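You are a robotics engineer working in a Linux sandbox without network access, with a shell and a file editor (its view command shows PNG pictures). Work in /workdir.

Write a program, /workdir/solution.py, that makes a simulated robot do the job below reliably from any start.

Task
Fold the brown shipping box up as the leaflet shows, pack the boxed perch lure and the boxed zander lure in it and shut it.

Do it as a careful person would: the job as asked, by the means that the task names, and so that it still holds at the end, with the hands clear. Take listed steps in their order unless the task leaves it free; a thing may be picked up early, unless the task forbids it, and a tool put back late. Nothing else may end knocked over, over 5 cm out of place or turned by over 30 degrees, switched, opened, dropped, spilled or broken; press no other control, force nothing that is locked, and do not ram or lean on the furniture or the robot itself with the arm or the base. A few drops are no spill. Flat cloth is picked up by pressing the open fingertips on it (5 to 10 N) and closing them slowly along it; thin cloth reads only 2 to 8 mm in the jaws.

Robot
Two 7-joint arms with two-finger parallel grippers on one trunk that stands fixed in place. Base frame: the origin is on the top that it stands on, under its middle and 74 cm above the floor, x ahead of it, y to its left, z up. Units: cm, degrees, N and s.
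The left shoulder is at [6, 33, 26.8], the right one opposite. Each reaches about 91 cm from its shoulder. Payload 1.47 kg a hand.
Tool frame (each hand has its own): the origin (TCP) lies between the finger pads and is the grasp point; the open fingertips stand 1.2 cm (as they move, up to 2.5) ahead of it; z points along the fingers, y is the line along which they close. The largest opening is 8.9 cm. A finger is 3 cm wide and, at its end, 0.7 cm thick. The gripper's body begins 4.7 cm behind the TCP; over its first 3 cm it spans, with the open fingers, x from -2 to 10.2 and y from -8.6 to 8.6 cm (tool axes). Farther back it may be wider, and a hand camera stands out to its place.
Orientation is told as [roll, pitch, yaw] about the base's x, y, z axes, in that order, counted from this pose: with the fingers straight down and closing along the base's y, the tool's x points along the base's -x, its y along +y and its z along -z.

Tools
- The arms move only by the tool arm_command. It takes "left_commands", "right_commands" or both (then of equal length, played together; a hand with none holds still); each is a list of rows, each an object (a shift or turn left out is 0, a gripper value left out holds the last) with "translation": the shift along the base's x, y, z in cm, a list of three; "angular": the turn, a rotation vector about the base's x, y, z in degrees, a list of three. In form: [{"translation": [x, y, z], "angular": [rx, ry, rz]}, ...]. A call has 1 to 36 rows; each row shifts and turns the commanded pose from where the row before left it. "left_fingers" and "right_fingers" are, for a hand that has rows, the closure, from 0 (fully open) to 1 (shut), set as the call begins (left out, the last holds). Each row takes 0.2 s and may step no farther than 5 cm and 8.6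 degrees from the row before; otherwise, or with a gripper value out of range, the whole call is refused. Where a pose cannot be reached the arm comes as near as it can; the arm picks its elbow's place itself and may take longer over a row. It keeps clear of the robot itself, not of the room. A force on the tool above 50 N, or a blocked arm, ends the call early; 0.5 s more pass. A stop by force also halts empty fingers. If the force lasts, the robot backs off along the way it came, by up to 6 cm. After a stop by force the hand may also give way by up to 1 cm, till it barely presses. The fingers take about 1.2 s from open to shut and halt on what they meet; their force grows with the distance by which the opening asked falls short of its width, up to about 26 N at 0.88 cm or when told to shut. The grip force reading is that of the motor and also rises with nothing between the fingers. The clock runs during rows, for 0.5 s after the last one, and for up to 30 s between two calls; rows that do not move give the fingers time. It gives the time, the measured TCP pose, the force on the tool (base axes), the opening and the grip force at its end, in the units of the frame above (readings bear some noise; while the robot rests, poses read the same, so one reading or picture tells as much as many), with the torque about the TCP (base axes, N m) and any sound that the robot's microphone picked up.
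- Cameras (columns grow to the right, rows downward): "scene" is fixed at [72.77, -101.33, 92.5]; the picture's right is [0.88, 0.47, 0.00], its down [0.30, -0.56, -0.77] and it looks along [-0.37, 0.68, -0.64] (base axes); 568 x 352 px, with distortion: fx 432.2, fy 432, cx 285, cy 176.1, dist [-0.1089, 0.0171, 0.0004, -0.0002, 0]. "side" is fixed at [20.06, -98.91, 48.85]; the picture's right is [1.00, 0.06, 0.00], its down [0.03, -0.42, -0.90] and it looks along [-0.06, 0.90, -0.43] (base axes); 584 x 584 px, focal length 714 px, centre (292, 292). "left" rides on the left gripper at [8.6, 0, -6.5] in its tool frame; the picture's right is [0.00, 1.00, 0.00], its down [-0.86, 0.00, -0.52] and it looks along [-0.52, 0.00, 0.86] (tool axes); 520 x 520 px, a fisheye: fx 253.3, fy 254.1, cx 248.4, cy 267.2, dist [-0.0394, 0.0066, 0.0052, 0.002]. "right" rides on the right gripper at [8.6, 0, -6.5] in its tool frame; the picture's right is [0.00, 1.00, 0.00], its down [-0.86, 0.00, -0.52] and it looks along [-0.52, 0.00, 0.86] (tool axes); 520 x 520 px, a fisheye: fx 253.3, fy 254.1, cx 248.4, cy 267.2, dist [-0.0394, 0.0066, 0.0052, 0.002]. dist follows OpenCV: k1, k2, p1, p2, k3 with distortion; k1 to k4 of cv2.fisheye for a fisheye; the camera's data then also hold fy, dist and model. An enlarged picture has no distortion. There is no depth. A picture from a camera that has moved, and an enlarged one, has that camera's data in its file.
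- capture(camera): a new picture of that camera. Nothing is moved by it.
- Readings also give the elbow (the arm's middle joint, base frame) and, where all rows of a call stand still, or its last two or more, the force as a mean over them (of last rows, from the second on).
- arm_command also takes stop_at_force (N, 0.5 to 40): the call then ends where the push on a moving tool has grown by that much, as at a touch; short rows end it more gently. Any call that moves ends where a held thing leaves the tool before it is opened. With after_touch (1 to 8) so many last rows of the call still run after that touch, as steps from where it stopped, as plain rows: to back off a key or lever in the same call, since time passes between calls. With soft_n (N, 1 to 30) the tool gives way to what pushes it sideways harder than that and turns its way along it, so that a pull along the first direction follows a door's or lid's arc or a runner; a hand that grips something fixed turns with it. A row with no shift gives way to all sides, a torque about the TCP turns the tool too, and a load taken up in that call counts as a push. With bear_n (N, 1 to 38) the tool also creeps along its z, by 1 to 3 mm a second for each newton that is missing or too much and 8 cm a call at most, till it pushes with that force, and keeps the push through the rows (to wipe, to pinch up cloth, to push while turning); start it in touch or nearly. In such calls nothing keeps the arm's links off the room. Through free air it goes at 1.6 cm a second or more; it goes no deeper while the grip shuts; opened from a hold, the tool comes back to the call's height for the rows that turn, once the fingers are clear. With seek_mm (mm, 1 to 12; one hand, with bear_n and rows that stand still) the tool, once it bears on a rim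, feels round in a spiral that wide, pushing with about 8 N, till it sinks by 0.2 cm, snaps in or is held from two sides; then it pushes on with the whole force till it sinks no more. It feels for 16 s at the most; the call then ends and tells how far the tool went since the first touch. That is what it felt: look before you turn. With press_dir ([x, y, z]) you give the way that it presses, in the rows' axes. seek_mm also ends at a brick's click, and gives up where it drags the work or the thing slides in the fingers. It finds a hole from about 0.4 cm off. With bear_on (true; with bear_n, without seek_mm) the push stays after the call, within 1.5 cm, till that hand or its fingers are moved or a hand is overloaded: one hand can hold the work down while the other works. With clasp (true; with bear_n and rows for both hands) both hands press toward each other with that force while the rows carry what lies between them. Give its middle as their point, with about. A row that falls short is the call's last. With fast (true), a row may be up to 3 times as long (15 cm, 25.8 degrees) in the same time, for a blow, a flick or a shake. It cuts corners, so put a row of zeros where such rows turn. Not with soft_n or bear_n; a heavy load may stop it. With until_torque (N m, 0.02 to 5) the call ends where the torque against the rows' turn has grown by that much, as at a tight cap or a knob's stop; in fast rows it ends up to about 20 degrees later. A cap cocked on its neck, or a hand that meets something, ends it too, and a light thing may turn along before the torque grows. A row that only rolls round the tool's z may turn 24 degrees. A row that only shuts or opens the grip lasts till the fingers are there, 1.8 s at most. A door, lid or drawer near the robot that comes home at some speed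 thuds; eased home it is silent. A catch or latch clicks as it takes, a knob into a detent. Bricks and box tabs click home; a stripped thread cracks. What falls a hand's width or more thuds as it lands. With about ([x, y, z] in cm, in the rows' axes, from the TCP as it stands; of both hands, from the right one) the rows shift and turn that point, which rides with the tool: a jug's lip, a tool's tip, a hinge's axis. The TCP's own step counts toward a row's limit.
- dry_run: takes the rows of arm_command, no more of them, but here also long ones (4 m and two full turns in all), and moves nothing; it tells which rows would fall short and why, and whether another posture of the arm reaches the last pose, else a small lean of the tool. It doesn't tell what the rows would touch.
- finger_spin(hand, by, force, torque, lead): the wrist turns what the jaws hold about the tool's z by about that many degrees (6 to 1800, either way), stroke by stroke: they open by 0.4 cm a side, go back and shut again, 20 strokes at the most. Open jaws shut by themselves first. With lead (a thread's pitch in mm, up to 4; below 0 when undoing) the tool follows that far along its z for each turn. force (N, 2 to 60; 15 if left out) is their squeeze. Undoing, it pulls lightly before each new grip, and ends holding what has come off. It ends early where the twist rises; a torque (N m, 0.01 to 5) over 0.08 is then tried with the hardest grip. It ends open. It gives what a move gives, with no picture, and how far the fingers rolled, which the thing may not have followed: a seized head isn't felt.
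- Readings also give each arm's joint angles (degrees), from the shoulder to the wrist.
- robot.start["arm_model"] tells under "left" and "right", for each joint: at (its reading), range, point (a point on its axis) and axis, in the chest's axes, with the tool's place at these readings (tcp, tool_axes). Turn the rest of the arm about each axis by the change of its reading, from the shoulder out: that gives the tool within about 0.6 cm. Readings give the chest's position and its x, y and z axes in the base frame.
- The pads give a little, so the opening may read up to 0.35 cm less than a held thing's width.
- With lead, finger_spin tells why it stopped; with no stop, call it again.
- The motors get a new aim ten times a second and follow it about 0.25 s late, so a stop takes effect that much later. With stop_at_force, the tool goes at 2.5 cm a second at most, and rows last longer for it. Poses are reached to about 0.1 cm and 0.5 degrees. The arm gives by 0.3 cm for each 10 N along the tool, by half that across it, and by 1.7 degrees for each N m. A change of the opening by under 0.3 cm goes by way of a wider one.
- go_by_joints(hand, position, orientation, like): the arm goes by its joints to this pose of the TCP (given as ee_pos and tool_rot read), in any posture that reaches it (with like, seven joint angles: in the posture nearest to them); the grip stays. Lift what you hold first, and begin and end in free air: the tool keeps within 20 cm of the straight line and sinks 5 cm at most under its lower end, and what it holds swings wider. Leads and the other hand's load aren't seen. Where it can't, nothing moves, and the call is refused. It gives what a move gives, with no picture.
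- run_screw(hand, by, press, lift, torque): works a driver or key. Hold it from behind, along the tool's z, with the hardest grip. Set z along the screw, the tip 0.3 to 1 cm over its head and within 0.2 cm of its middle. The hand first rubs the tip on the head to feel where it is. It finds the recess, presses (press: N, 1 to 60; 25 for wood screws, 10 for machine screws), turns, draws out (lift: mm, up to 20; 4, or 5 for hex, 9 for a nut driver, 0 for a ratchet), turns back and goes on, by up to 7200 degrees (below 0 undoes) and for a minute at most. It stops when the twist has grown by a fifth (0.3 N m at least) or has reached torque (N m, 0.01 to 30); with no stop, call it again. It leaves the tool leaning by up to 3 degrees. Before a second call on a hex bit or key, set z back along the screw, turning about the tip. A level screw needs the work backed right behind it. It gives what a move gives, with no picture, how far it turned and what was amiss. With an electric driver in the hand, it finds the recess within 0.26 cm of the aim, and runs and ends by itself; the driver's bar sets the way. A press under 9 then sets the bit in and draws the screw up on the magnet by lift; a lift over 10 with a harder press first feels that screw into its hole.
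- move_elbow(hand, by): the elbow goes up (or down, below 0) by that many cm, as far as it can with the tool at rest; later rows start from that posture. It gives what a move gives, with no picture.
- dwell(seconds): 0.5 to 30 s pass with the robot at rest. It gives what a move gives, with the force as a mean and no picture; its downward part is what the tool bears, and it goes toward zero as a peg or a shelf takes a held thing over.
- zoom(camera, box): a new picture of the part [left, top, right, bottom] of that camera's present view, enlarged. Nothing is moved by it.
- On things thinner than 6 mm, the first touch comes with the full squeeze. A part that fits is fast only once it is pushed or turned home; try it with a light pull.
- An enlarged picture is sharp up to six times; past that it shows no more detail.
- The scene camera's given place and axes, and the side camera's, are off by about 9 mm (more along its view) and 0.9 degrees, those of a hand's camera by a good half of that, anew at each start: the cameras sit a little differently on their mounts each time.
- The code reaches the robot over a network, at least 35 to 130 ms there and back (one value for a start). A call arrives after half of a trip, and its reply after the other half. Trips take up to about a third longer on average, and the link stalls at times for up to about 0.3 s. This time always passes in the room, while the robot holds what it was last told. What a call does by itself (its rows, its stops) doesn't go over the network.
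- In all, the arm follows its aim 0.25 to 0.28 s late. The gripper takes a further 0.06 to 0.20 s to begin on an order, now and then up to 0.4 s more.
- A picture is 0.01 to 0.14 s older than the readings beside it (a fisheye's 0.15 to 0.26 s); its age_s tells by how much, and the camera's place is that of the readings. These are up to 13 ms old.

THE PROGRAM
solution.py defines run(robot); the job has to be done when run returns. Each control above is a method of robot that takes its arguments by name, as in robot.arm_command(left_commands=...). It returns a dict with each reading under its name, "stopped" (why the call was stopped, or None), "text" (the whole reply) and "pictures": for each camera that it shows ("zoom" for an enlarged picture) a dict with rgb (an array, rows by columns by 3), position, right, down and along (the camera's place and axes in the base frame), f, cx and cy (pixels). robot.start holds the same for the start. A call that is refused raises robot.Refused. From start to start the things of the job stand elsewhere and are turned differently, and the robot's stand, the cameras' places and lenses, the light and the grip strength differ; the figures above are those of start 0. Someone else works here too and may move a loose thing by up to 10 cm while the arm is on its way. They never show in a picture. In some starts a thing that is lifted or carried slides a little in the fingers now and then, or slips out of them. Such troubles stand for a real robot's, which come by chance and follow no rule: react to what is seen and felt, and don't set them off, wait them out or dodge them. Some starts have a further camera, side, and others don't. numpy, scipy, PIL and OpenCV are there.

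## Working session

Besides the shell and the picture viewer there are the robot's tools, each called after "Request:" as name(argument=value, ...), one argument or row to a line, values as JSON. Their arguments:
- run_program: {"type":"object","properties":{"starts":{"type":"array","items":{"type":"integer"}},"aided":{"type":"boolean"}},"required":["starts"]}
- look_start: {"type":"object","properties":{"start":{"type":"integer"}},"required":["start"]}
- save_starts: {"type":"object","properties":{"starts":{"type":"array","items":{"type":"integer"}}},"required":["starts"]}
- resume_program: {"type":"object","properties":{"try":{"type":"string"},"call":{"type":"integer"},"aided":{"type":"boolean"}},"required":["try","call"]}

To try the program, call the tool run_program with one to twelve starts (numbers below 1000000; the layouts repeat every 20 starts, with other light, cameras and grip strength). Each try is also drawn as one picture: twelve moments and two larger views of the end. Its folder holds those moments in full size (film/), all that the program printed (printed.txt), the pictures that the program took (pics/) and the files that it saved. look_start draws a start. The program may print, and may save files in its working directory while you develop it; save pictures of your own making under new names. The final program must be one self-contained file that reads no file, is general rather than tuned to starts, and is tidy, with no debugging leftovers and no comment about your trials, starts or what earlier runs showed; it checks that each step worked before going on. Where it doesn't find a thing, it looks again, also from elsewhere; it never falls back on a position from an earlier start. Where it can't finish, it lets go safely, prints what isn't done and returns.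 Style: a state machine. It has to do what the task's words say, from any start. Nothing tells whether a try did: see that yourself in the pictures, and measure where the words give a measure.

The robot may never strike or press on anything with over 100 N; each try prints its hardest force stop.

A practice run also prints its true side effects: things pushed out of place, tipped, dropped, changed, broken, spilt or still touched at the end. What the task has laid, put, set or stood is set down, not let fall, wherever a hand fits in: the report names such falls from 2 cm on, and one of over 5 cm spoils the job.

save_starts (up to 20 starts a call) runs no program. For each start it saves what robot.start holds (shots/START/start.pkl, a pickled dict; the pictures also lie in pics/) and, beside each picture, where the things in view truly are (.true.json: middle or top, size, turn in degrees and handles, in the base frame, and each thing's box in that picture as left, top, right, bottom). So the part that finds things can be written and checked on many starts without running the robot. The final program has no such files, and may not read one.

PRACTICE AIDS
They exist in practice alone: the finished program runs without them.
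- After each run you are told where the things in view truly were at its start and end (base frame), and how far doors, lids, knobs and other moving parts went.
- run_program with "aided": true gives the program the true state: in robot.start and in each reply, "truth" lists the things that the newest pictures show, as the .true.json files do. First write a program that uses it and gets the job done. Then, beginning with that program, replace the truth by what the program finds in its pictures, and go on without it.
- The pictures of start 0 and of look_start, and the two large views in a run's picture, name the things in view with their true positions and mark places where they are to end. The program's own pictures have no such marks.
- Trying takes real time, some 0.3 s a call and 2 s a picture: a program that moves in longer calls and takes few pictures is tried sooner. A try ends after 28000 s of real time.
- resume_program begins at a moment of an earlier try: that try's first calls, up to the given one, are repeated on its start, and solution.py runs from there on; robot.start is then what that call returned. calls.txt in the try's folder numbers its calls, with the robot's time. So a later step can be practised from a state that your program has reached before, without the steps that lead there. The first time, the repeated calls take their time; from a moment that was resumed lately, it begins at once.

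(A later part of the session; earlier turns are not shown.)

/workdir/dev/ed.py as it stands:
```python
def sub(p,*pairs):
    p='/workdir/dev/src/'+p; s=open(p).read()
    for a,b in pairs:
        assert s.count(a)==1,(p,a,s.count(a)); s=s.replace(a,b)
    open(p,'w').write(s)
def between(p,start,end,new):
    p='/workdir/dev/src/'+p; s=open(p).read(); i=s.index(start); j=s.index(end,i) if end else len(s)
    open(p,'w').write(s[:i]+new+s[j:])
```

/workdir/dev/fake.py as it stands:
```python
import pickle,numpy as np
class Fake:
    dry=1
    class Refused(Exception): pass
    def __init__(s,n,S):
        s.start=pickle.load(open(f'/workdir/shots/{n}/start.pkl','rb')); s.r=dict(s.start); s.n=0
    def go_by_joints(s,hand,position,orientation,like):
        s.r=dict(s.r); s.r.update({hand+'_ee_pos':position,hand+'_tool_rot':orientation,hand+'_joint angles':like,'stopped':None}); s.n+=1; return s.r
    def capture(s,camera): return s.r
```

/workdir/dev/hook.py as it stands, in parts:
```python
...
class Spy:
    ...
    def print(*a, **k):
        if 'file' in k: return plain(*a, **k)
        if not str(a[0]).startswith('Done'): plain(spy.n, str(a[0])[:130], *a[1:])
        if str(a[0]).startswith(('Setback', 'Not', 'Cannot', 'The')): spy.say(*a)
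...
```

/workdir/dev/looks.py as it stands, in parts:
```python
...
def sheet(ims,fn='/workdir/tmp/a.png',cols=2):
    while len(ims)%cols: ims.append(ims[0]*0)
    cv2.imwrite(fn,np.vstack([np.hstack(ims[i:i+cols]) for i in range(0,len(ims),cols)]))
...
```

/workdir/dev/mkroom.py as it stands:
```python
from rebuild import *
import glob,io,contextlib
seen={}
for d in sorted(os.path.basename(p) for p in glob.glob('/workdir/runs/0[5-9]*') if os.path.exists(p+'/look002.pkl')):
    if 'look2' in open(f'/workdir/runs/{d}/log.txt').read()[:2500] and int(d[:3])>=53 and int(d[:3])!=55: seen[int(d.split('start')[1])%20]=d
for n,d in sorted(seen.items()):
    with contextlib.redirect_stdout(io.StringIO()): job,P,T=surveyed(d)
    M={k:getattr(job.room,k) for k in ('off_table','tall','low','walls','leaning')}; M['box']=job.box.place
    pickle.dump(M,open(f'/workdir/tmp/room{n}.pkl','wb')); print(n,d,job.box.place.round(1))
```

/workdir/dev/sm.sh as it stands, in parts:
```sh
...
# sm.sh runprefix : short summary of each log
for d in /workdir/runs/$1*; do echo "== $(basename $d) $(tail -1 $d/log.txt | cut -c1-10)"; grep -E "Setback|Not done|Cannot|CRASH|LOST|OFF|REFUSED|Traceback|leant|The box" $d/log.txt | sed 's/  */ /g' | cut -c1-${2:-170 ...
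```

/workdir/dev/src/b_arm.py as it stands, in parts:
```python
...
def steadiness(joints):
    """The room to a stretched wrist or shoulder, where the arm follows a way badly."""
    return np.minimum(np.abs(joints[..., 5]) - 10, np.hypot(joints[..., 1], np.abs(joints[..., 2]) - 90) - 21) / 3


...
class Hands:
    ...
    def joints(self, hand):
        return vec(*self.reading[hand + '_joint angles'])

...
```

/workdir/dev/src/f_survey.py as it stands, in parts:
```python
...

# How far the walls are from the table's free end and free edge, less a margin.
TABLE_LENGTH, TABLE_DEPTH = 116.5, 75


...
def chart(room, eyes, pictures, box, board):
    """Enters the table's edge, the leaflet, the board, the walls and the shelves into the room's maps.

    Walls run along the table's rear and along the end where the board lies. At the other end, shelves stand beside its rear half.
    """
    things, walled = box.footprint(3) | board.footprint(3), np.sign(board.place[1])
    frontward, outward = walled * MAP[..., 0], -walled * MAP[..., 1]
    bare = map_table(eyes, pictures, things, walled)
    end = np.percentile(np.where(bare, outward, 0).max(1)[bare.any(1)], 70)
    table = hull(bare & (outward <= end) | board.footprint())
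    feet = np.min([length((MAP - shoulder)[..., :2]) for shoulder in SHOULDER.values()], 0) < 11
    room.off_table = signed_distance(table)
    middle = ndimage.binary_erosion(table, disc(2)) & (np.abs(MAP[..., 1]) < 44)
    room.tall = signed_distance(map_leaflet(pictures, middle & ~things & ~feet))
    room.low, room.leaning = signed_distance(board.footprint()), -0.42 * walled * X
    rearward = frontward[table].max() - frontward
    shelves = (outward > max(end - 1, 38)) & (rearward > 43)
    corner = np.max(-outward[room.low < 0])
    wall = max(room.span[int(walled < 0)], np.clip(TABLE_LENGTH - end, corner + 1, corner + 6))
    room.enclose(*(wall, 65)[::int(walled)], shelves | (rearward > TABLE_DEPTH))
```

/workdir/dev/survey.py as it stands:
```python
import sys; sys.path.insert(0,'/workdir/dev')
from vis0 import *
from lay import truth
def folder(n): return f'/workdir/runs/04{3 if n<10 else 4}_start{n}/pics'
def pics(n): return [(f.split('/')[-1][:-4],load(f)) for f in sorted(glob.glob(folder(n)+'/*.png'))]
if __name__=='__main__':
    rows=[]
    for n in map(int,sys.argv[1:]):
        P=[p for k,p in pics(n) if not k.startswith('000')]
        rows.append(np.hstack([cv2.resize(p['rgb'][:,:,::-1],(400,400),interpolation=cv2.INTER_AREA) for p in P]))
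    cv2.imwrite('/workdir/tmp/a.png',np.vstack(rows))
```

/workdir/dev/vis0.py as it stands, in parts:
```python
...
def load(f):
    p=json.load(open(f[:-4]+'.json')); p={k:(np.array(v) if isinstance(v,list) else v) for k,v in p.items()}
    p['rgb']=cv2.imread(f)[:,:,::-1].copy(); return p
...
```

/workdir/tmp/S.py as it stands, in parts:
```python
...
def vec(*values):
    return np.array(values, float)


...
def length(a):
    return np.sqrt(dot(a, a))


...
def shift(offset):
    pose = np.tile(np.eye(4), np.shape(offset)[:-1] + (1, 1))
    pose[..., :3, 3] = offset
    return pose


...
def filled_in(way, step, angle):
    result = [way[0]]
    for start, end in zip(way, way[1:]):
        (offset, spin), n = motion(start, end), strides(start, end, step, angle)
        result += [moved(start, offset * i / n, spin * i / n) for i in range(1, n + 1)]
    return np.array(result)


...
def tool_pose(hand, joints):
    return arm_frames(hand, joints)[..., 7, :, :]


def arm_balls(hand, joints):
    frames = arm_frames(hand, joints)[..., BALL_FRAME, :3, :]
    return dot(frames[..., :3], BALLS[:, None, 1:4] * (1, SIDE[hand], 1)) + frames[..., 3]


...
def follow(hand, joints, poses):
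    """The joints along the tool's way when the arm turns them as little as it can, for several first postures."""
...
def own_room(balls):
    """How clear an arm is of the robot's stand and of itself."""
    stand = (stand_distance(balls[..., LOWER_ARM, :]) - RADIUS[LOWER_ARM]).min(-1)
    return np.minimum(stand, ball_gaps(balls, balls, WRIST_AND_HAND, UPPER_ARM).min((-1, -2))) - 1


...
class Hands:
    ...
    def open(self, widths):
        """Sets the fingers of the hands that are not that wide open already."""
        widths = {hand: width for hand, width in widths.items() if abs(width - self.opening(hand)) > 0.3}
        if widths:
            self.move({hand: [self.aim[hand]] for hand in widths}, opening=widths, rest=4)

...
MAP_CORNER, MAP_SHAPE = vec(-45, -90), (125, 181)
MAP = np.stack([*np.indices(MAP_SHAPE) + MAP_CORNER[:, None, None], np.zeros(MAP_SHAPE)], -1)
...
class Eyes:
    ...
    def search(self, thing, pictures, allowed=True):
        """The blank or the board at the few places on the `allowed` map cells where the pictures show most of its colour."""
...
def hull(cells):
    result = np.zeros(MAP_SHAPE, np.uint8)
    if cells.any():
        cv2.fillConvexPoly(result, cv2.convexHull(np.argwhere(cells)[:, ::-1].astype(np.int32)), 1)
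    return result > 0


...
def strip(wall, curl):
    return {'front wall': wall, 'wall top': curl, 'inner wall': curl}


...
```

```bash
cd /workdir/dev; cat > t_.py <<'E'
from rebuild import *
D={**pickle.load(open('/workdir/tmp/bare0.pkl','rb')),**pickle.load(open('/workdir/tmp/bare1.pkl','rb'))}
ims=[]
for d in sorted(D,key=lambda d:(int(d.split('start')[1])%20,d)):
    e=D[d]; bare,walled=e['bare'],e['walled']
    frontward, outward = walled * MAP[..., 0], -walled * MAP[..., 1]
    end = np.percentile(np.where(bare, outward, 0).max(1)[bare.any(1)], 70)
    table = hull(bare & (outward <= end) | e['board'])
    front=frontward[table].max(); rear=front-frontward
    rows=np.where(bare,outward,0).max(1); sel=bare.any(1)&(rear[:,0]<43)&(rear[:,0]>8)
    new=np.percentile(rows[sel],[30,50,70])
    print(int(d.split('start')[1])%20,d,'walled',walled,'front',front,'end',end,'new',new,'corner',np.max(-outward[e['board']]))
    im=np.zeros(MAP_SHAPE+(3,),'u1'); im[table]=70; im[bare]=200; im[e['board']]=(0,120,255); im[(np.abs(outward-end)<.6)]=(0,0,255); im[np.abs(outward-new[2])<.6]=(0,255,0); im[np.abs(rear-43)<.6]=(255,0,0)
    im=im[::-1,::-1].copy(); cv2.putText(im,f"{int(d.split('start')[1])%20} {d[:3]}",(2,12),0,.4,(255,255,0),1); ims.append(im)
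sheet(ims,cols=6)
E
python3 t_.py
```

```text
0 065_start20 walled 1.0 front 40.0 end 70.0 new [69. 70. 70.] corner 42.0
1 057_start21 walled 1.0 front 50.0 end 69.0 new [69. 69. 69.] corner 37.0
1 058_start21 walled 1.0 front 50.0 end 69.0 new [69. 69. 69.] corner 37.0
2 057_start22 walled 1.0 front 45.0 end 60.0 new [60. 60. 60.] corner 41.0
2 058_start22 walled 1.0 front 45.0 end 60.0 new [60. 60. 60.] corner 41.0
3 065_start23 walled 1.0 front 40.0 end 69.0 new [69. 69. 69.] corner 44.0
4 066_start24 walled 1.0 front 45.0 end 70.0 new [70. 70. 70.] corner 31.0
5 057_start25 walled -1.0 front 10.0 end 40.0 new [38. 40. 40.] corner 61.0
5 058_start25 walled -1.0 front 10.0 end 40.0 new [38. 40. 40.] corner 61.0
5 059_start25 walled -1.0 front 10.0 end 40.0 new [38. 40. 40.] corner 61.0
5 062_start25 walled -1.0 front 10.0 end 40.0 new [38. 40. 40.] corner 61.0
5 067_start45 walled -1.0 front 10.0 end 40.0 new [38. 40. 40.] corner 61.0
6 066_start26 walled 1.0 front 45.0 end 65.0 new [65. 65. 65.] corner 38.0
7 066_start27 walled 1.0 front 45.0 end 65.0 new [65. 65. 65.] corner 36.0
8 066_start28 walled 1.0 front 40.0 end 60.0 new [60. 60. 60.] corner 53.0
9 065_start29 walled 1.0 front 50.0 end 70.0 new [70. 70. 70.] corner 40.0
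9 066_start29 walled 1.0 front 50.0 end 70.0 new [70. 70. 70.] corner 40.0
10 057_start30 walled 1.0 front 30.0 end 43.5 new [38. 38. 39.] corner 65.0
10 058_start30 walled 1.0 front 30.0 end 43.5 new [38. 38. 39.] corner 65.0
10 067_start50 walled 1.0 front 30.0 end 51.5 new [38. 38. 40.] corner 65.0
11 066_start31 walled 1.0 front 50.0 end 60.0 new [60. 60. 60.] corner 48.0
12 066_start32 walled 1.0 front 50.0 end 70.0 new [70. 70. 70.] corner 43.0
13 059_start33 walled -1.0 front 10.0 end 40.0 new [38. 40. 40.] corner 64.0
13 067_start53 walled -1.0 front 10.0 end 40.0 new [38. 40. 40.] corner 64.0
14 059_start34 walled 1.0 front 35.0 end 45.0 new [38. 43. 45.] corner 59.0
14 067_start54 walled 1.0 front 35.0 end 45.0 new [38.  43.5 45. ] corner 59.0
15 067_start55 walled 1.0 front 50.0 end 50.0 new [50. 50. 50.] corner 62.0
16 059_start36 walled -1.0 front 10.0 end 40.0 new [38. 40. 40.] corner 77.0
16 062_start36 walled -1.0 front 10.0 end 40.0 new [38. 40. 40.] corner 77.0
16 066_start36 walled -1.0 front 10.0 end 40.0 new [38. 40. 40.] corner 77.0
16 067_start56 walled -1.0 front 10.0 end 40.0 new [38. 40. 40.] corner 77.0
17 065_start37 walled 1.0 front 45.0 end 55.0 new [55. 55. 55.] corner 58.0
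18 062_start38 walled 1.0 front 30.0 end 40.0 new [37.9 38.  39. ] corner 73.0
18 067_start58 walled 1.0 front 30.0 end 40.0 new [37. 38. 39.] corner 66.0
19 062_start39 walled 1.0 front 40.0 end 50.0 new [49. 50. 50.] corner 61.0
19 067_start59 walled 1.0 front 40.0 end 49.49999999999999 new [49. 50. 50.] corner 61.0
```

View /workdir/tmp/a.png

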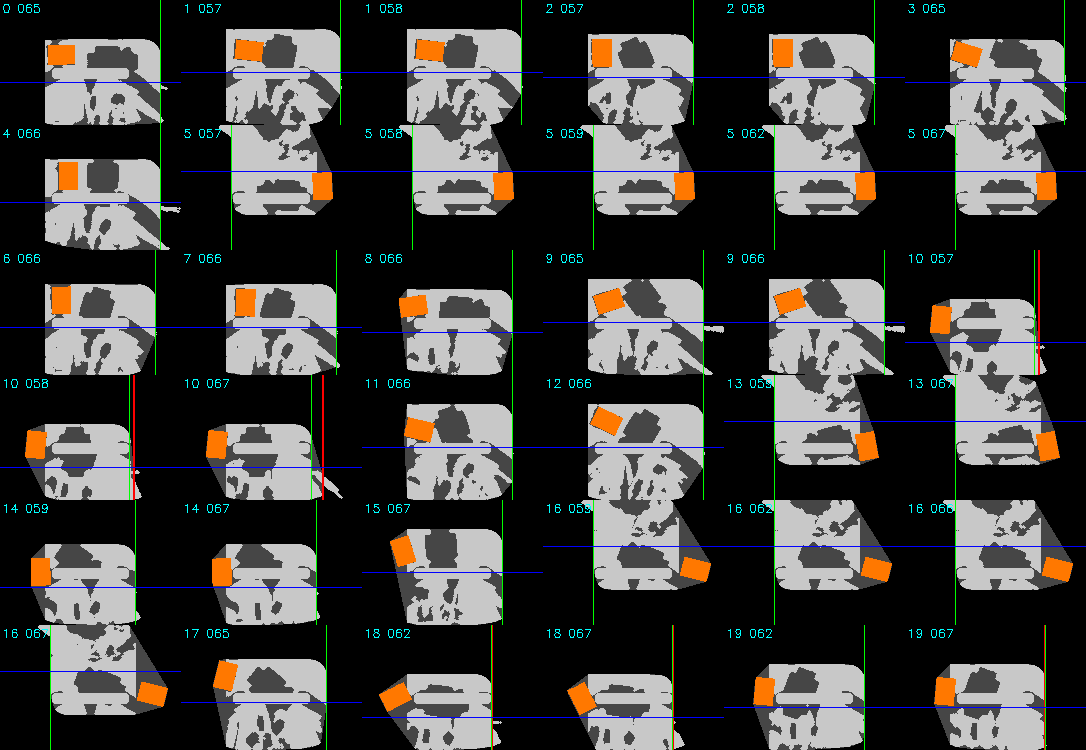

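```bash
cd /workdir/dev; cat > /tmp/e.py <<'E'
from ed import *
sub('f_survey.py',
("""    end = np.percentile(np.where(bare, outward, 0).max(1)[bare.any(1)], 70)
""","""    rearward = frontward[bare & (outward < 38)].max() - frontward
    front_half = bare & (rearward < SHELF_SETBACK)
    end = np.percentile(np.where(front_half, outward, 0).max(1)[front_half.any(1)], 80)
"""),
("""    rearward = frontward[table].max() - frontward
    shelves = (outward > max(end - 1, 38)) & (rearward > 43)
""","""    shelves = (outward > max(end - 1, 38)) & (rearward > SHELF_SETBACK)
"""),
("""# How far the walls are from the table's free end and free edge, less a margin.
TABLE_LENGTH, TABLE_DEPTH = 116.5, 75
""","""# How far the walls are from the table's free end and free edge, and the shelves from that edge, less a margin.
TABLE_LENGTH, TABLE_DEPTH, SHELF_SETBACK = 116.5, 75, 43
"""))
E
PYTHONPATH=. python3 /tmp/e.py; grep -h "DEV" /workdir/runs/06[5-7]*/log.txt | wc -l;  for d in /workdir/runs/06[5-7]*; do grep -H "DEV" $d/log.txt | sed 's/.*runs\///; s/\/log.txt//; s/  */ /g; s/tip\[[^]]*\]//g; s/\[ /[/g' | cut -c1-170; done | head -70
```

```text
115
065_start20: 19 40 arm stop_at_force=6 r*  F[0. -0.4 0.1] o0.0 DEV19 q[22 -20 57 167 36 28 -135] mutual23.5 
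065_start20: 35 64 arm stop_at_force=6 r*  F[0.6 -0.7 0.7] o0.0 DEV20 q[21 -19 57 167 35 28 -135] mutual22.2 
065_start20: 39 78 arm r*  F[0.4 0.1 -0.2] o0.0 DEV8 q[-7 -4 59 127 4 55 -130] mutual25.2 
065_start20:232 472 arm stop_at_force=6 r*  F[-0.7 -0.3 0.4] o0.0 DEV38 q[-18 -20 64 166 58 31 73] mutual21.2 
065_start20:305 642 arm r*  F[0.6 -1. -0.6] o3.6 DEV7 q[-26 -17 44 141 15 53 -103] mutual35.4 
065_start20:386 806 arm r*  F[0.1 -0.1 0.2] o0.0 DEV6 q[9 -36 34 160 42 54 -96] mutual9.6 
065_start20:541 1109 arm stop_at_force=6 r*  F[-0.1 0.7 0.2] o4.8 DEV7 q[-42 -42 68 162 77 57 -24] mutual29.5 
065_start20:542 1116 arm stop_at_force=2 r*  F[-0.6 -0.2 -0.5] o4.8 DEV19 q[-36 -15 66 162 73 30 -26] mutual31.2 (touch)
065_start20:567 1156 arm r*  F[1.2 0.8 -0.3] o3.6 DEV8 q[4 -11 49 135 10 52 -133] mutual23.1 
065_start23:125 271 arm r*  F[0.3 -0.6 -0.3] o3.6 DEV7 q[-3 -9 55 134 9 52 -144] mutual26.0 
065_start23:149 323 arm r*  F[-0.1 -0.2 1. ] o0.0 DEV6 q[-38 -49 59 153 55 70 65] mutual7.2 
065_start23:202 424 arm stop_at_force=6 r*  F[-0.5 0.1 -0.1] o0.0 DEV41 q[-15 -17 60 165 55 29 75] mutual21.1 
065_start23:348 735 arm r*  F[1.1 0.4 -0.4] o0.0 DEV8 q[-14 -33 39 159 53 56 68] mutual3.8 
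065_start29: 83 186 arm r*  F[-0. 0.7 -0.3] o0.0 DEV9 q[-17 -18 34 148 27 49 81] mutual8.2 
065_start29:107 233 arm r*  F[-1.1 0.2 -0.3] o0.0 DEV10 q[-17 -18 34 148 27 49 81] mutual11.4 
065_start37: 54 122 arm l*  F[0.8 0.1 0.7] o0.0 DEV7 q[-3 -50 62 155 54 55 154] mutual13.9 
065_start37: 87 187 arm stop_at_force=6 l*  F[-0.6 0.7 0.1] o0.0 DEV19 q[-18 -22 67 167 44 30 137] mutual13.5 r  F[0.7 6. 20.3] o0.0 
065_start37: 94 210 arm l*  F[13.9 0.1 21.3] o0.0 DEV22 q[-60 -4 104 155 19 16 156] mutual15.0 r  F[-3.4 3.7 22.9] o0.0 
065_start37:117 265 arm l*  F[-0.3 -0.3 0. ] o0.0 DEV8 q[-35 -43 81 155 59 53 -53] mutual9.7 r  F[-0.5 7.1 21. ] o0.0 
065_start37:121 272 arm r*  F[-0.5 0. -0.4] o0.0 DEV9 q[-5 -15 48 142 16 49 -9] mutual13.5 
065_start37:145 326 arm r*  F[-0.2 -0.2 0.4] o0.0 DEV8 q[-14 -50 62 157 58 51 144] mutual10.8 
065_start37:458 994 arm l*  F[-0.8 1.3 -0.1] o0.0 DEV6 q[-28 -47 63 151 55 61 66] mutual9.5 
066_start24: 53 119 arm r*  F[-0.3 0.2 -0.3] o3.6 DEV7 q[0 -9 46 134 8 52 -149] mutual28.5 
066_start24:325 680 arm r*  F[0.5 0.8 0.5] o0.0 DEV15 q[17 -20 31 152 5 39 -137] mutual10.6 
066_start24:452 912 arm stop_at_force=6 r*  F[1.4 0.1 -0.4] o4.8 DEV9 q[-40 -40 68 162 76 54 -22] mutual29.6 
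066_start24:453 918 arm stop_at_force=2 r*  F[-0. -0.4 1.3] o4.8 DEV18 q[-33 -14 64 163 73 28 -24] mutual32.1 (touch)
066_start24:525 1035 arm l*  F[-0.1 -0.5 -1.1] o2.9 DEV7 q[1 -10 48 145 16 38 136] mutual13.2 r  F[0.5 2.6 5.9] o0.0 
066_start26:171 364 arm r*  F[0.5 -0. -0.8] o0.0 DEV6 q[-34 -48 61 151 56 67 76] mutual8.6 
066_start26:191 402 arm l  F[-4.9 -3.3 20.3] o0.0 r*  F[-0.4 0.8 -0.5] o0.0 DEV6 q[-111 16 133 161 -23 33 129] mutual5.4 
066_start27:190 407 arm l  F[-3.4 -4.5 20.7] o0.0 r*  F[0.3 -0.9 -0.2] o0.0 DEV6 q[-111 16 133 160 -23 33 129] mutual5.4 
066_start27:326 708 arm r*  F[0.2 -0. -0.5] o0.0 DEV14 q[16 -21 36 152 8 39 -138] mutual10.3 
066_start27:374 810 arm r*  F[-0.2 1.2 0.5] o0.0 DEV8 q[-21 -20 30 150 27 48 86] mutual8.3 
066_start28:121 262 arm r*  F[0.6 0.3 -0.2] o0.0 DEV6 q[-39 -48 60 152 55 69 68] mutual7.9 
066_start28:183 387 arm l  F[0.1 -6.7 22.3] o0.0 r*  F[-0.6 -0.2 -0.4] o0.0 DEV6 q[-31 -42 78 157 57 51 93] mutual5.0 
066_start28:313 658 arm r*  F[-0.4 0.1 -0.2] o0.0 DEV8 q[-15 -50 55 157 58 68 -106] mutual7.7 
066_start28:408 838 arm stop_at_force=6 r*  F[0. 0. 0.] o3.6 DEV8 q[24 -33 62 167 48 41 6] mutual21.8 
066_start29: 83 186 arm r*  F[-0.7 -0.1 0.2] o0.0 DEV12 q[-21 -19 38 148 29 49 80] mutual8.3 
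066_start29:106 232 arm r*  F[-0.6 -0.1 0.2] o0.0 DEV11 q[-21 -18 37 147 28 50 80] mutual11.6 
066_start29:193 412 arm l*  F[-0.8 0.5 -0.4] o0.0 DEV6 q[-28 -34 78 142 50 42 149] mutual14.3 
066_start29:445 922 arm stop_at_force=6 r*  F[0.2 -0.3 -1.4] o4.8 DEV14 q[-36 -36 65 163 75 49 -18] mutual29.1 
066_start29:446 929 arm stop_at_force=2 r*  F[0.3 0.5 1. ] o4.8 DEV11 q[-34 -15 66 163 75 28 -23] mutual33.0 (touch)
066_start29:511 1022 arm r*  F[-0.3 0.5 -0.7] o5.6 DEV7 q[36 -11 -3 140 -1 52 37] mutual38.5 
066_start31: 36 84 arm l*  F[-0.1 -0.8 -0.3] o0.0 DEV8 q[-5 -52 57 158 56 60 119] mutual10.0 
066_start31:100 228 arm l  F[-0.4 5.1 22.2] o0.0 r*  F[-0.3 -0.9 0.6] o0.0 DEV6 q[-45 -47 79 156 61 56 114] mutual5.7 
066_start32: 19 41 arm stop_at_force=6 r*  F[0.2 0.5 0.6] o0.0 DEV20 q[-16 -21 66 163 54 43 33] mutual12.6 
066_start32:446 910 arm stop_at_force=6 l*  F[0.3 0.4 0.1] o6.8 DEV27 q[-47 -27 73 164 49 35 -46] mutual26.9 
066_start36:113 240 arm r*  F[-1. -0.1 -0.2] o0.0 DEV8 q[5 -52 56 158 56 64 102] mutual11.5 
066_start36:168 345 arm stop_at_force=6 l*  F[0.2 -0.5 0.3] o0.0 DEV40 q[-24 -19 60 165 61 34 61] mutual28.3 
067_start45:357 770 arm l  F[9.6 1.3 28.3] o0.0 r*  F[-3.9 3. 11.7] o0.0 DEV101 q[-113 16 153 167 -24 13 106] mutual8.2 
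067_start45:362 789 arm l  F[8.3 -0. 26.2] o0.0 r*  F[0.8 -0.2 0.1] o0.0 DEV10 q[-108 33 154 162 -25 35 110] mutual11.3 
067_start45:380 822 arm l*  F[-1.2 -0.6 2.9] o0.9 DEV10 q[-55 -39 72 164 56 46 -38] mutual19.7 
067_start45:500 1073 arm l*  F[0.1 0.8 0.1] o0.0 DEV9 q[9 -51 61 156 50 57 128] mutual14.5 
067_start50: 51 104 arm stop_at_force=6 l*  F[-0.1 -0.2 -0.1] o0.0 DEV12 q[-4 -25 88 163 39 19 42] mutual6.3 
067_start50:152 317 arm r*  F[0.1 -0.5 0.3] o0.0 DEV12 q[37 -22 36 151 -2 45 87] mutual8.3 
067_start50:163 333 arm stop_at_force=6 r*  F[-0.7 0.1 -0.7] o0.0 DEV26 q[-1 -11 69 163 48 16 127] mutual14.3 
067_start50:171 360 arm l*  F[0.1 0.4 -0.3] o0.0 DEV6 q[-22 -40 72 160 54 49 79] mutual4.3 r  F[0.6 1.3 10.8] o0.0 
067_start50:175 370 arm r*  F[-0.4 -0.7 0.7] o0.0 DEV30 q[12 -47 46 162 46 54 127] mutual16.0 
067_start50:256 538 arm l*  F[0.5 -0.3 -0.1] o0.0 DEV7 q[-3 -29 47 149 28 66 89] mutual7.7 
067_start50:281 594 arm l*  F[0. -0.5 0. ] o0.0 DEV16 q[101 -24 3 156 162 -46 91] mutual6.8 
067_start50:322 668 arm stop_at_force=6 l*  F[0.2 0. -0.2] o0.0 DEV11 q[-45 -26 79 162 51 34 43] mutual16.1 r  F[2.3 7. 32.6] o0.0 
067_start50:323 671 arm stop_at_force=2 l*  F[-0.2 0.3 0.1] o0.0 DEV8 q[-50 -16 83 163 42 25 49] mutual15.6 r  F[1.6 8.1 33.3] o0.0 
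067_start50:334 709 arm r*  F[-0.5 0. -0.2] o0.0 DEV7 q[5 -52 56 160 62 60 141] mutual8.0 
067_start50:372 775 arm l  F[1.4 -1.1 4.7] o0.9 r*  F[-0.1 0.4 0.7] o0.0 DEV9 q[6 -52 57 159 58 58 155] mutual4.4 
067_start50:373 777 arm l*  F[8.6 -0.2 26.1] o0.9 DEV8 q[-21 -37 85 160 62 43 146] mutual5.7 
067_start50:424 886 arm r*  F[-0.1 -0.3 0.2] o0.0 DEV10 q[3 -52 52 160 59 65 -92] mutual9.5 
067_start50:506 1044 arm l*  F[1. -0.3 0.7] o0.0 DEV9 q[0 -51 60 157 53 56 155] mutual14.0 
067_start50:536 1107 arm r*  F[0.4 0.4 -0.9] o0.0 DEV10 q[-32 -46 66 148 -117 -53 37] mutual3.5 
067_start50:579 1194 arm r*  F[0.2 -0.4 -0.4] o0.0 DEV7 q[8 -51 61 155 50 58 124] mutual15.1 
067_start50:689 1374 arm l  F[0.1 1.7 4.1] o0.0 r*  F[-0.8 -1. -1.3] o3.0 DEV7 q[-63 -44 87 136 -123 -68 -97] mutual15.7 
067_start53: 68 148 arm r*  F[0.9 0.2 0.1] o0.0 DEV8 q[-3 -49 55 157 59 67 -105] mutual8.3 
```

```bash
cd /workdir/dev; cat > t_.py <<'E'
from offline import *
import re
np.set_printoptions(precision=0,suppress=True,linewidth=200)
rows=[]
for f in sorted(glob.glob('/workdir/runs/06[5-7]*/log.txt')):
    last={}
    for l in open(f):
        m=re.search(r' (go_|arm) ',l)
        if not m: continue
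        for h,tip,rest in re.findall(r' ([lr])\* tip\[([^]]*)\](.*?)(?= [lr]\*? tip|$)',l.strip()):
            tip=vec(*map(float,tip.split())); hand={'l':'left','r':'right'}[h]
            if m[1]=='go_': last[h]=(vec(*map(float,re.search(r'q\[([^]]*)\]',rest)[1].split())),tip); continue
            if h not in last: continue
            q,t0=last[h]
            if length(tip-t0)<1: continue
            del last[h]
            if 'stop_at_force=6' not in l or t0[2]-tip[2]<4: continue
            p=tool_pose(hand,q); d=length(tip-t0)
            end=p@shift(d*Z) if length((tip-t0)[:2])>.7 else shift(-d*Z)@p
            Q=follow(hand,q[None],filled_in([p,end],1,5))[0]
            dev=re.search(r'DEV(\d+) q\[([^]]*)\]',rest); b=arm_balls(hand,Q)
            rows.append((Q[:,3].max(),int(dev[1]) if dev else 0,q,Q[-1],own_room(b).min(),dev[2] if dev else '',f.split('/')[-2],l[:4]))
rows.sort(key=lambda r:-r[0])
print(len(rows))
for r in rows[:60]: print('%.0f DEV%2d'%r[:2],r[2],r[3],'%.1f'%r[4],*r[5:])
print([ (round(r[0]),r[1]) for r in rows[60:] if r[1]])
E
python3 t_.py | sed 's/\. / /g; s/\.\]/]/g; s/  */ /g'
```

```text
711
167 DEV 0 [ 150 43 -140 160 -149 -59 147] [ 144 26 -127 167 -142 -36 144] 1.6 067_start53 425 
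166 DEV 8 [ 24 -56 50 160 42 69 4] [ 19 -42 68 166 55 47 1] 1.0 24 -33 62 167 48 41 6 066_start28 408 
166 DEV18 [-47 -53 55 162 46 65 40] [-57 -35 78 166 60 41 35] 0.9 -44 -23 64 168 43 30 49 067_start56 239 
165 DEV19 [-17 -55 56 162 48 66 129] [-28 -38 80 165 64 42 123] 0.9 -18 -22 67 167 44 30 137 065_start37 87 
165 DEV19 [ 17 -52 50 159 42 67 -145] [ 7 -31 74 165 55 38 -149] 1.3 22 -20 57 167 36 28 -135 065_start20 19 
165 DEV 0 [ 10 -31 -1 162 26 49 -100] [ 23 -8 -0 164 50 24 -115] 8.1 067_start58 567 
165 DEV20 [ 16 -52 51 159 42 67 -146] [ 5 -31 76 165 55 38 -150] 1.4 21 -19 57 167 35 28 -135 065_start20 35 
165 DEV23 [ 8 -57 54 163 50 58 162] [-13 -30 87 163 68 26 152] 1.6 -2 -17 73 166 45 15 170 067_start54 39 
164 DEV 0 [-157 -63 63 158 -124 -75 122] [-163 -57 83 164 -106 -61 114] 0.9 067_start53 534 
164 DEV 0 [-19 -52 58 156 45 81 84] [-21 -44 77 164 60 64 81] 1.9 067_start56 75 
164 DEV 0 [106 -24 -2 157 159 -46 93] [ 99 -3 5 164 138 -21 118] 1.6 067_start50 269 
164 DEV 0 [-19 -52 58 156 45 81 85] [-21 -45 76 164 59 64 83] 2.0 066_start36 76 
164 DEV32 [ -96 -62 60 160 52 73 -151] [-103 -52 83 163 70 56 -156] 1.5 -83 -21 56 168 37 29 -134 067_start55 449 
163 DEV 0 [ 6 52 -121 157 -132 -66 -73] [ -4 41 -101 163 -117 -47 -82] 0.9 067_start53 579 
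163 DEV 0 [ 73 -28 0 160 -12 44 -117] [ 65 -4 1 163 -26 17 -107] 1.4 067_start58 409 
163 DEV 0 [ 54 -30 21 160 3 42 -129] [ 38 -5 30 162 -20 16 -112] 0.8 067_start58 71 
163 DEV19 [ 3 -55 58 160 50 67 124] [ -8 -40 83 163 66 45 118] 1.8 -3 -22 74 164 46 30 132 067_start54 107 
163 DEV18 [ 2 -55 59 160 50 67 124] [-10 -41 84 163 66 45 118] 1.7 -3 -23 75 164 46 31 132 067_start54 128 
163 DEV 0 [ 21 -54 54 158 44 68 41] [ 14 -41 73 163 57 47 38] 1.3 067_start56 428 
163 DEV 0 [ -9 -53 57 163 73 57 102] [-35 -38 95 155 99 39 85] 3.0 067_start54 437 
163 DEV46 [-44 -68 57 159 63 89 52] [-45 -64 83 163 87 76 49] 1.5 -20 -18 57 166 60 32 62 067_start56 166 
163 DEV 0 [ 10 -27 -1 160 26 49 -103] [ 21 -5 1 162 49 26 -118] 9.1 067_start50 571 
163 DEV 0 [ 71 -28 0 160 -11 42 -123] [ 63 -3 1 162 -26 15 -113] 2.0 067_start58 487 
163 DEV 0 [ 160 57 -119 156 52 86 96] [159 52 -99 163 69 72 93] 4.5 067_start45 81 
163 DEV 0 [ -55 -48 63 160 -110 -72 -41] [-70 -39 97 163 -84 -57 -55] 1.5 067_start58 362 
163 DEV 0 [ 7 -36 36 160 43 55 -97] [ 6 -6 50 162 51 21 -101] 5.7 065_start20 369 
163 DEV40 [-43 -65 56 159 62 86 52] [-46 -59 83 162 85 72 48] 1.7 -24 -19 60 165 61 34 61 066_start36 168 
163 DEV 0 [ 22 44 -124 157 -138 -60 131] [ 8 29 -103 163 -128 -37 124] 5.1 067_start45 521 
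163 DEV 0 [-36 -33 41 159 44 67 -56] [-40 -12 51 163 47 42 -60] 5.6 065_start37 202 
162 DEV38 [-32 -65 56 159 60 82 64] [-37 -58 83 162 83 67 59] 1.9 -18 -20 64 166 58 31 73 065_start20 232 
162 DEV41 [-32 -66 56 159 60 82 65] [-37 -59 84 162 84 67 60] 1.9 -15 -17 60 165 55 29 75 065_start23 202 
162 DEV 0 [ 135 58 -126 158 57 82 45] [130 49 -99 162 79 65 40] 5.3 067_start45 228 
162 DEV 0 [ 36 42 -125 157 -140 -58 -37] [ 21 26 -103 162 -131 -35 -42] 0.8 067_start59 512 
162 DEV 0 [ -10 -52 57 154 -135 -68 6] [ -21 -40 80 162 -118 -45 -4] 0.5 067_start58 21 
162 DEV 0 [ 4 -20 1 153 3 61 98] [ 5 -9 2 162 4 41 97] 11.1 067_start55 26 
162 DEV 0 [ 82 40 -127 157 -142 -56 113] [ 66 23 -104 162 -135 -32 110] 4.8 066_start28 497 
162 DEV 0 [-80 -26 84 159 -98 -70 -63] [-106 -33 115 162 -84 -71 -81] 2.5 067_start58 367 
162 DEV39 [-48 -65 57 158 59 83 59] [-52 -59 83 162 81 68 54] 2.1 -31 -19 61 165 56 31 69 067_start56 399 
162 DEV12 [ 19 -54 61 159 41 55 38] [ -5 -33 92 161 52 24 33] 1.3 -4 -25 88 163 39 19 42 067_start50 51 
162 DEV 0 [-13 -40 51 152 35 73 80] [-18 -25 69 162 43 48 80] 4.1 067_start58 246 
162 DEV 0 [ 26 -25 29 157 16 46 151] [ 20 -5 35 162 6 22 159] 8.8 065_start20 404 
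162 DEV26 [ 1 -55 54 160 55 63 116] [-16 -35 86 160 75 37 106] 3.0 -1 -12 68 163 49 16 123 067_start58 202 
161 DEV20 [-24 -51 55 155 50 80 28] [-29 -41 80 161 68 60 24] 2.6 -16 -21 66 163 54 43 33 066_start32 19 
161 DEV26 [ 2 -55 54 160 55 62 120] [-16 -34 86 159 75 35 110] 3.1 -1 -11 69 163 48 16 127 067_start50 163 
161 DEV27 [-50 -62 62 158 55 74 -55] [-57 -54 84 161 72 59 -61] 2.2 -47 -27 73 164 49 35 -46 066_start32 446 
161 DEV 0 [ 2 -53 53 160 59 66 -93] [ -14 -34 86 159 80 41 -103] 3.1 067_start50 406 
161 DEV13 [ 6 -53 60 158 49 66 153] [ -6 -39 85 161 64 45 147] 2.7 -10 -50 88 159 71 54 142 067_start53 461 
161 DEV 0 [ 23 -25 28 156 31 56 138] [ 25 -7 35 161 37 33 137] 6.8 067_start59 41 
161 DEV 0 [ 2 35 -133 157 -149 -53 115] [ -15 16 -109 161 -148 -28 118] 4.1 067_start54 546 
161 DEV 0 [-12 -54 61 158 50 66 135] [-24 -41 86 161 65 45 129] 2.7 066_start28 377 
161 DEV 0 [ 1 -25 0 158 27 50 -106] [ 11 -4 3 160 49 27 -120] 10.0 067_start56 449 
161 DEV 0 [ 20 35 -132 157 -148 -53 126] [ 3 16 -108 161 -147 -29 128] 4.0 067_start59 452 
161 DEV 0 [ 4 -53 61 158 50 66 145] [ -9 -40 86 161 65 45 139] 2.8 066_start32 313 
161 DEV 0 [-26 -24 24 158 35 59 -46] [-25 -6 27 161 40 39 -52] 9.9 066_start32 100 
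161 DEV 0 [ 7 -19 1 152 -6 60 72] [ 5 -7 0 161 -10 39 74] 11.5 066_start32 269 
161 DEV 0 [ -8 -30 43 151 28 66 91] [-12 -12 55 161 29 39 95] 6.8 067_start54 151 
161 DEV 0 [ 43 33 -135 157 -151 -52 -89] [ 27 13 -111 161 -152 -28 -83] 3.3 067_start58 596 
160 DEV 0 [ 4 -54 56 160 62 62 140] [-17 -37 91 157 85 39 127] 3.3 067_start50 317 
160 DEV 0 [ 7 -24 27 157 32 62 125] [ 7 -6 31 160 34 41 121] 9.9 067_start50 249 
160 DEV 0 [ 114 56 -118 156 36 80 124] [105 47 -97 160 48 62 124] 1.7 065_start23 461 
[(160, 21), (160, 11), (160, 34), (160, 44), (152, 7), (152, 9), (152, 14)]
```

```bash
cd /workdir/dev; cp -r src ../tmp/bak/src067; cat > /tmp/e.py <<'E'
from ed import *
sub('b_arm.py',
('''    """The room to a stretched wrist or shoulder, where the arm follows a way badly."""
    return np.minimum(np.abs(joints[..., 5]) - 10, np.hypot(joints[..., 1], np.abs(joints[..., 2]) - 90) - 21) / 3
''','''    """The room to postures in which the arm follows a way badly: wrist or shoulder stretched, or the elbow folded and far inboard."""
    _, shoulder, twist, elbow, _, wrist, _ = np.moveaxis(joints, -1, 0)
    return np.min([np.abs(wrist) - 10, np.hypot(shoulder, np.abs(twist) - 90) - 21, np.maximum(162 - elbow, 64 - twist)], 0) / 3
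'''))
E
PYTHONPATH=. python3 /tmp/e.py; timeout 300 python3 mkroom.py | tail -3; (timeout 500 python3 dry.py 10 14 18 > /tmp/d1.txt 2>&1 & timeout 500 python3 dry.py 5 13 16 > /tmp/d2.txt 2>&1; wait); cat /tmp/d1.txt /tmp/d2.txt
```

```text
17 065_start37 [ 18.7   3.9 139.9]
18 067_start58 [  3.7  13.7 173.1]
19 067_start59 [16.2 13.6 70.2]
10 cpu 58s robot 1075s calls 393 pics 122 DRAG:r(15,3,92) DRAG:r(24,-6,92) rs:l ls:r rfei:l SLIDE:r(24,3,102) lfei:r SLIDE:r!(21,-6,-58) lbei:l rbei:r SLIDE:l(24,-3,12) fwo:r! fw:r! SLIDE:l(21,-12,-28) rw:r SLIDE:r(18,15,-128) SLIDE:r(18,18,-158) lw:l f:r! SLIDE:r(24,0,-178) bw:r pick:l! pl:l! z13/0.4s pick:l! zl:l! z13/0.4s l:r! <<The box is folded, packed and shut.>> 
     {'own': (-0.4, 'fold the right back ear in', True)}
14 cpu 69s robot 1090s calls 399 pics 122 DRAG:r(27,3,146) ls:r SLIDE:l(27,-12,106) rs:l SLIDE:r(27,-9,116) lfei:r rfei:l SLIDE:l(27,-3,-134) lbei:l rbei:r! SLIDE:r(27,0,156) fwo:l fw:l SLIDE:l(27,-18,-14) rw:r f:l SLIDE:l(15,-15,-114) lw:l SLIDE:r!(24,0,-4) bw:l pick:l! pl:l! z24/1.3s pick:l! zl:l! z24/1.2s SLIDE:l(27,9,-4) l:l <<The box is folded, packed and shut.>> 
     {}
18 cpu 60s robot 1086s calls 397 pics 122 ls:r! SLIDE:l!(24,-6,93) rs:l rfei:l lfei:r! SLIDE:r!(21,-9,-67) lbei:l! SLIDE:l(24,-9,13) rbei:l!! fwo:r!! fw:r! SLIDE:l(21,-18,-17) rw:r SLIDE:l(18,-15,-57) SLIDE:l(18,12,-87) SLIDE:l!(18,15,-137) SLIDE:r(18,18,-157) lw:l f:r! SLIDE:r(24,0,-177) bw:r pick:l! pl:l! z13/0.4s pick:l! zl:l! z13/0.4s l:r! <<The box is folded, packed and shut.>> 
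     {'own': (-0.4, '-', True)}
5 cpu 68s robot 1123s calls 418 pics 126 rs:l! SLIDE:r!(18,6,56) SLIDE:r(27,18,106) SLIDE:l!(30,18,106) ls:r lbei:r SLIDE:l(27,9,156) lfei:l! SLIDE:r(24,6,-4) rbei:l! rfei:r!! SLIDE:r(30,3,156) fwo:l fw:l SLIDE:l(39,18,136) lw:r SLIDE:l(33,21,176) f:r SLIDE:l!(18,18,-124) rw:r SLIDE:r(30,-3,176) bw:r pick:r! pl:r! z18/1.1s pick:r! zl:r! z24/2.0s l:r <<The box is folded, packed and shut.>> 
     {}
13 cpu 71s robot 1133s calls 418 pics 126 DRAG:l(18,-6,14) rs:l! SLIDE:l!(30,15,94) ls:r! lbei:r SLIDE:l(27,9,164) lfei:l! SLIDE:l!(24,9,-16) rbei:l! rfei:r! SLIDE:r(30,3,154) fwo:l fw:l SLIDE:r(15,18,-126) lw:l SLIDE:l!(15,15,-106) rw:r SLIDE:r(24,3,-46) f:l SLIDE:r(30,-3,174) bw:r pick:r! pl:r! z18/1.3s pick:r! zl:r! z19/1.0s SLIDE:r(27,-9,-176) l:r <<The box is folded, packed and shut.>> 
     {'own': (-0.5, '-', True)}
16 cpu 66s robot 1053s calls 384 pics 114 rs:r! SLIDE:l!(18,0,109) ls:r rfei:l! SLIDE:l(21,0,179) lfei:l!! lbei:r!! SLIDE:r!(15,-6,79) SLIDE:r(24,-9,19) rbei:l! fwo:r! SLIDE:l(24,-3,39) fw:r rw:r! SLIDE:l(15,-15,-31) f:l! lw:r! SLIDE:l(27,-3,179) bw:r pick:r pl:r z19/1.3s pick:r zl:r z18/1.1s l:r <<The box is folded, packed and shut.>> 
     {}
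```

```bash
cd /workdir; ls tmp/*.png | head -60
```

```text
tmp/a.png
tmp/lay0.png
tmp/lay1.png
```

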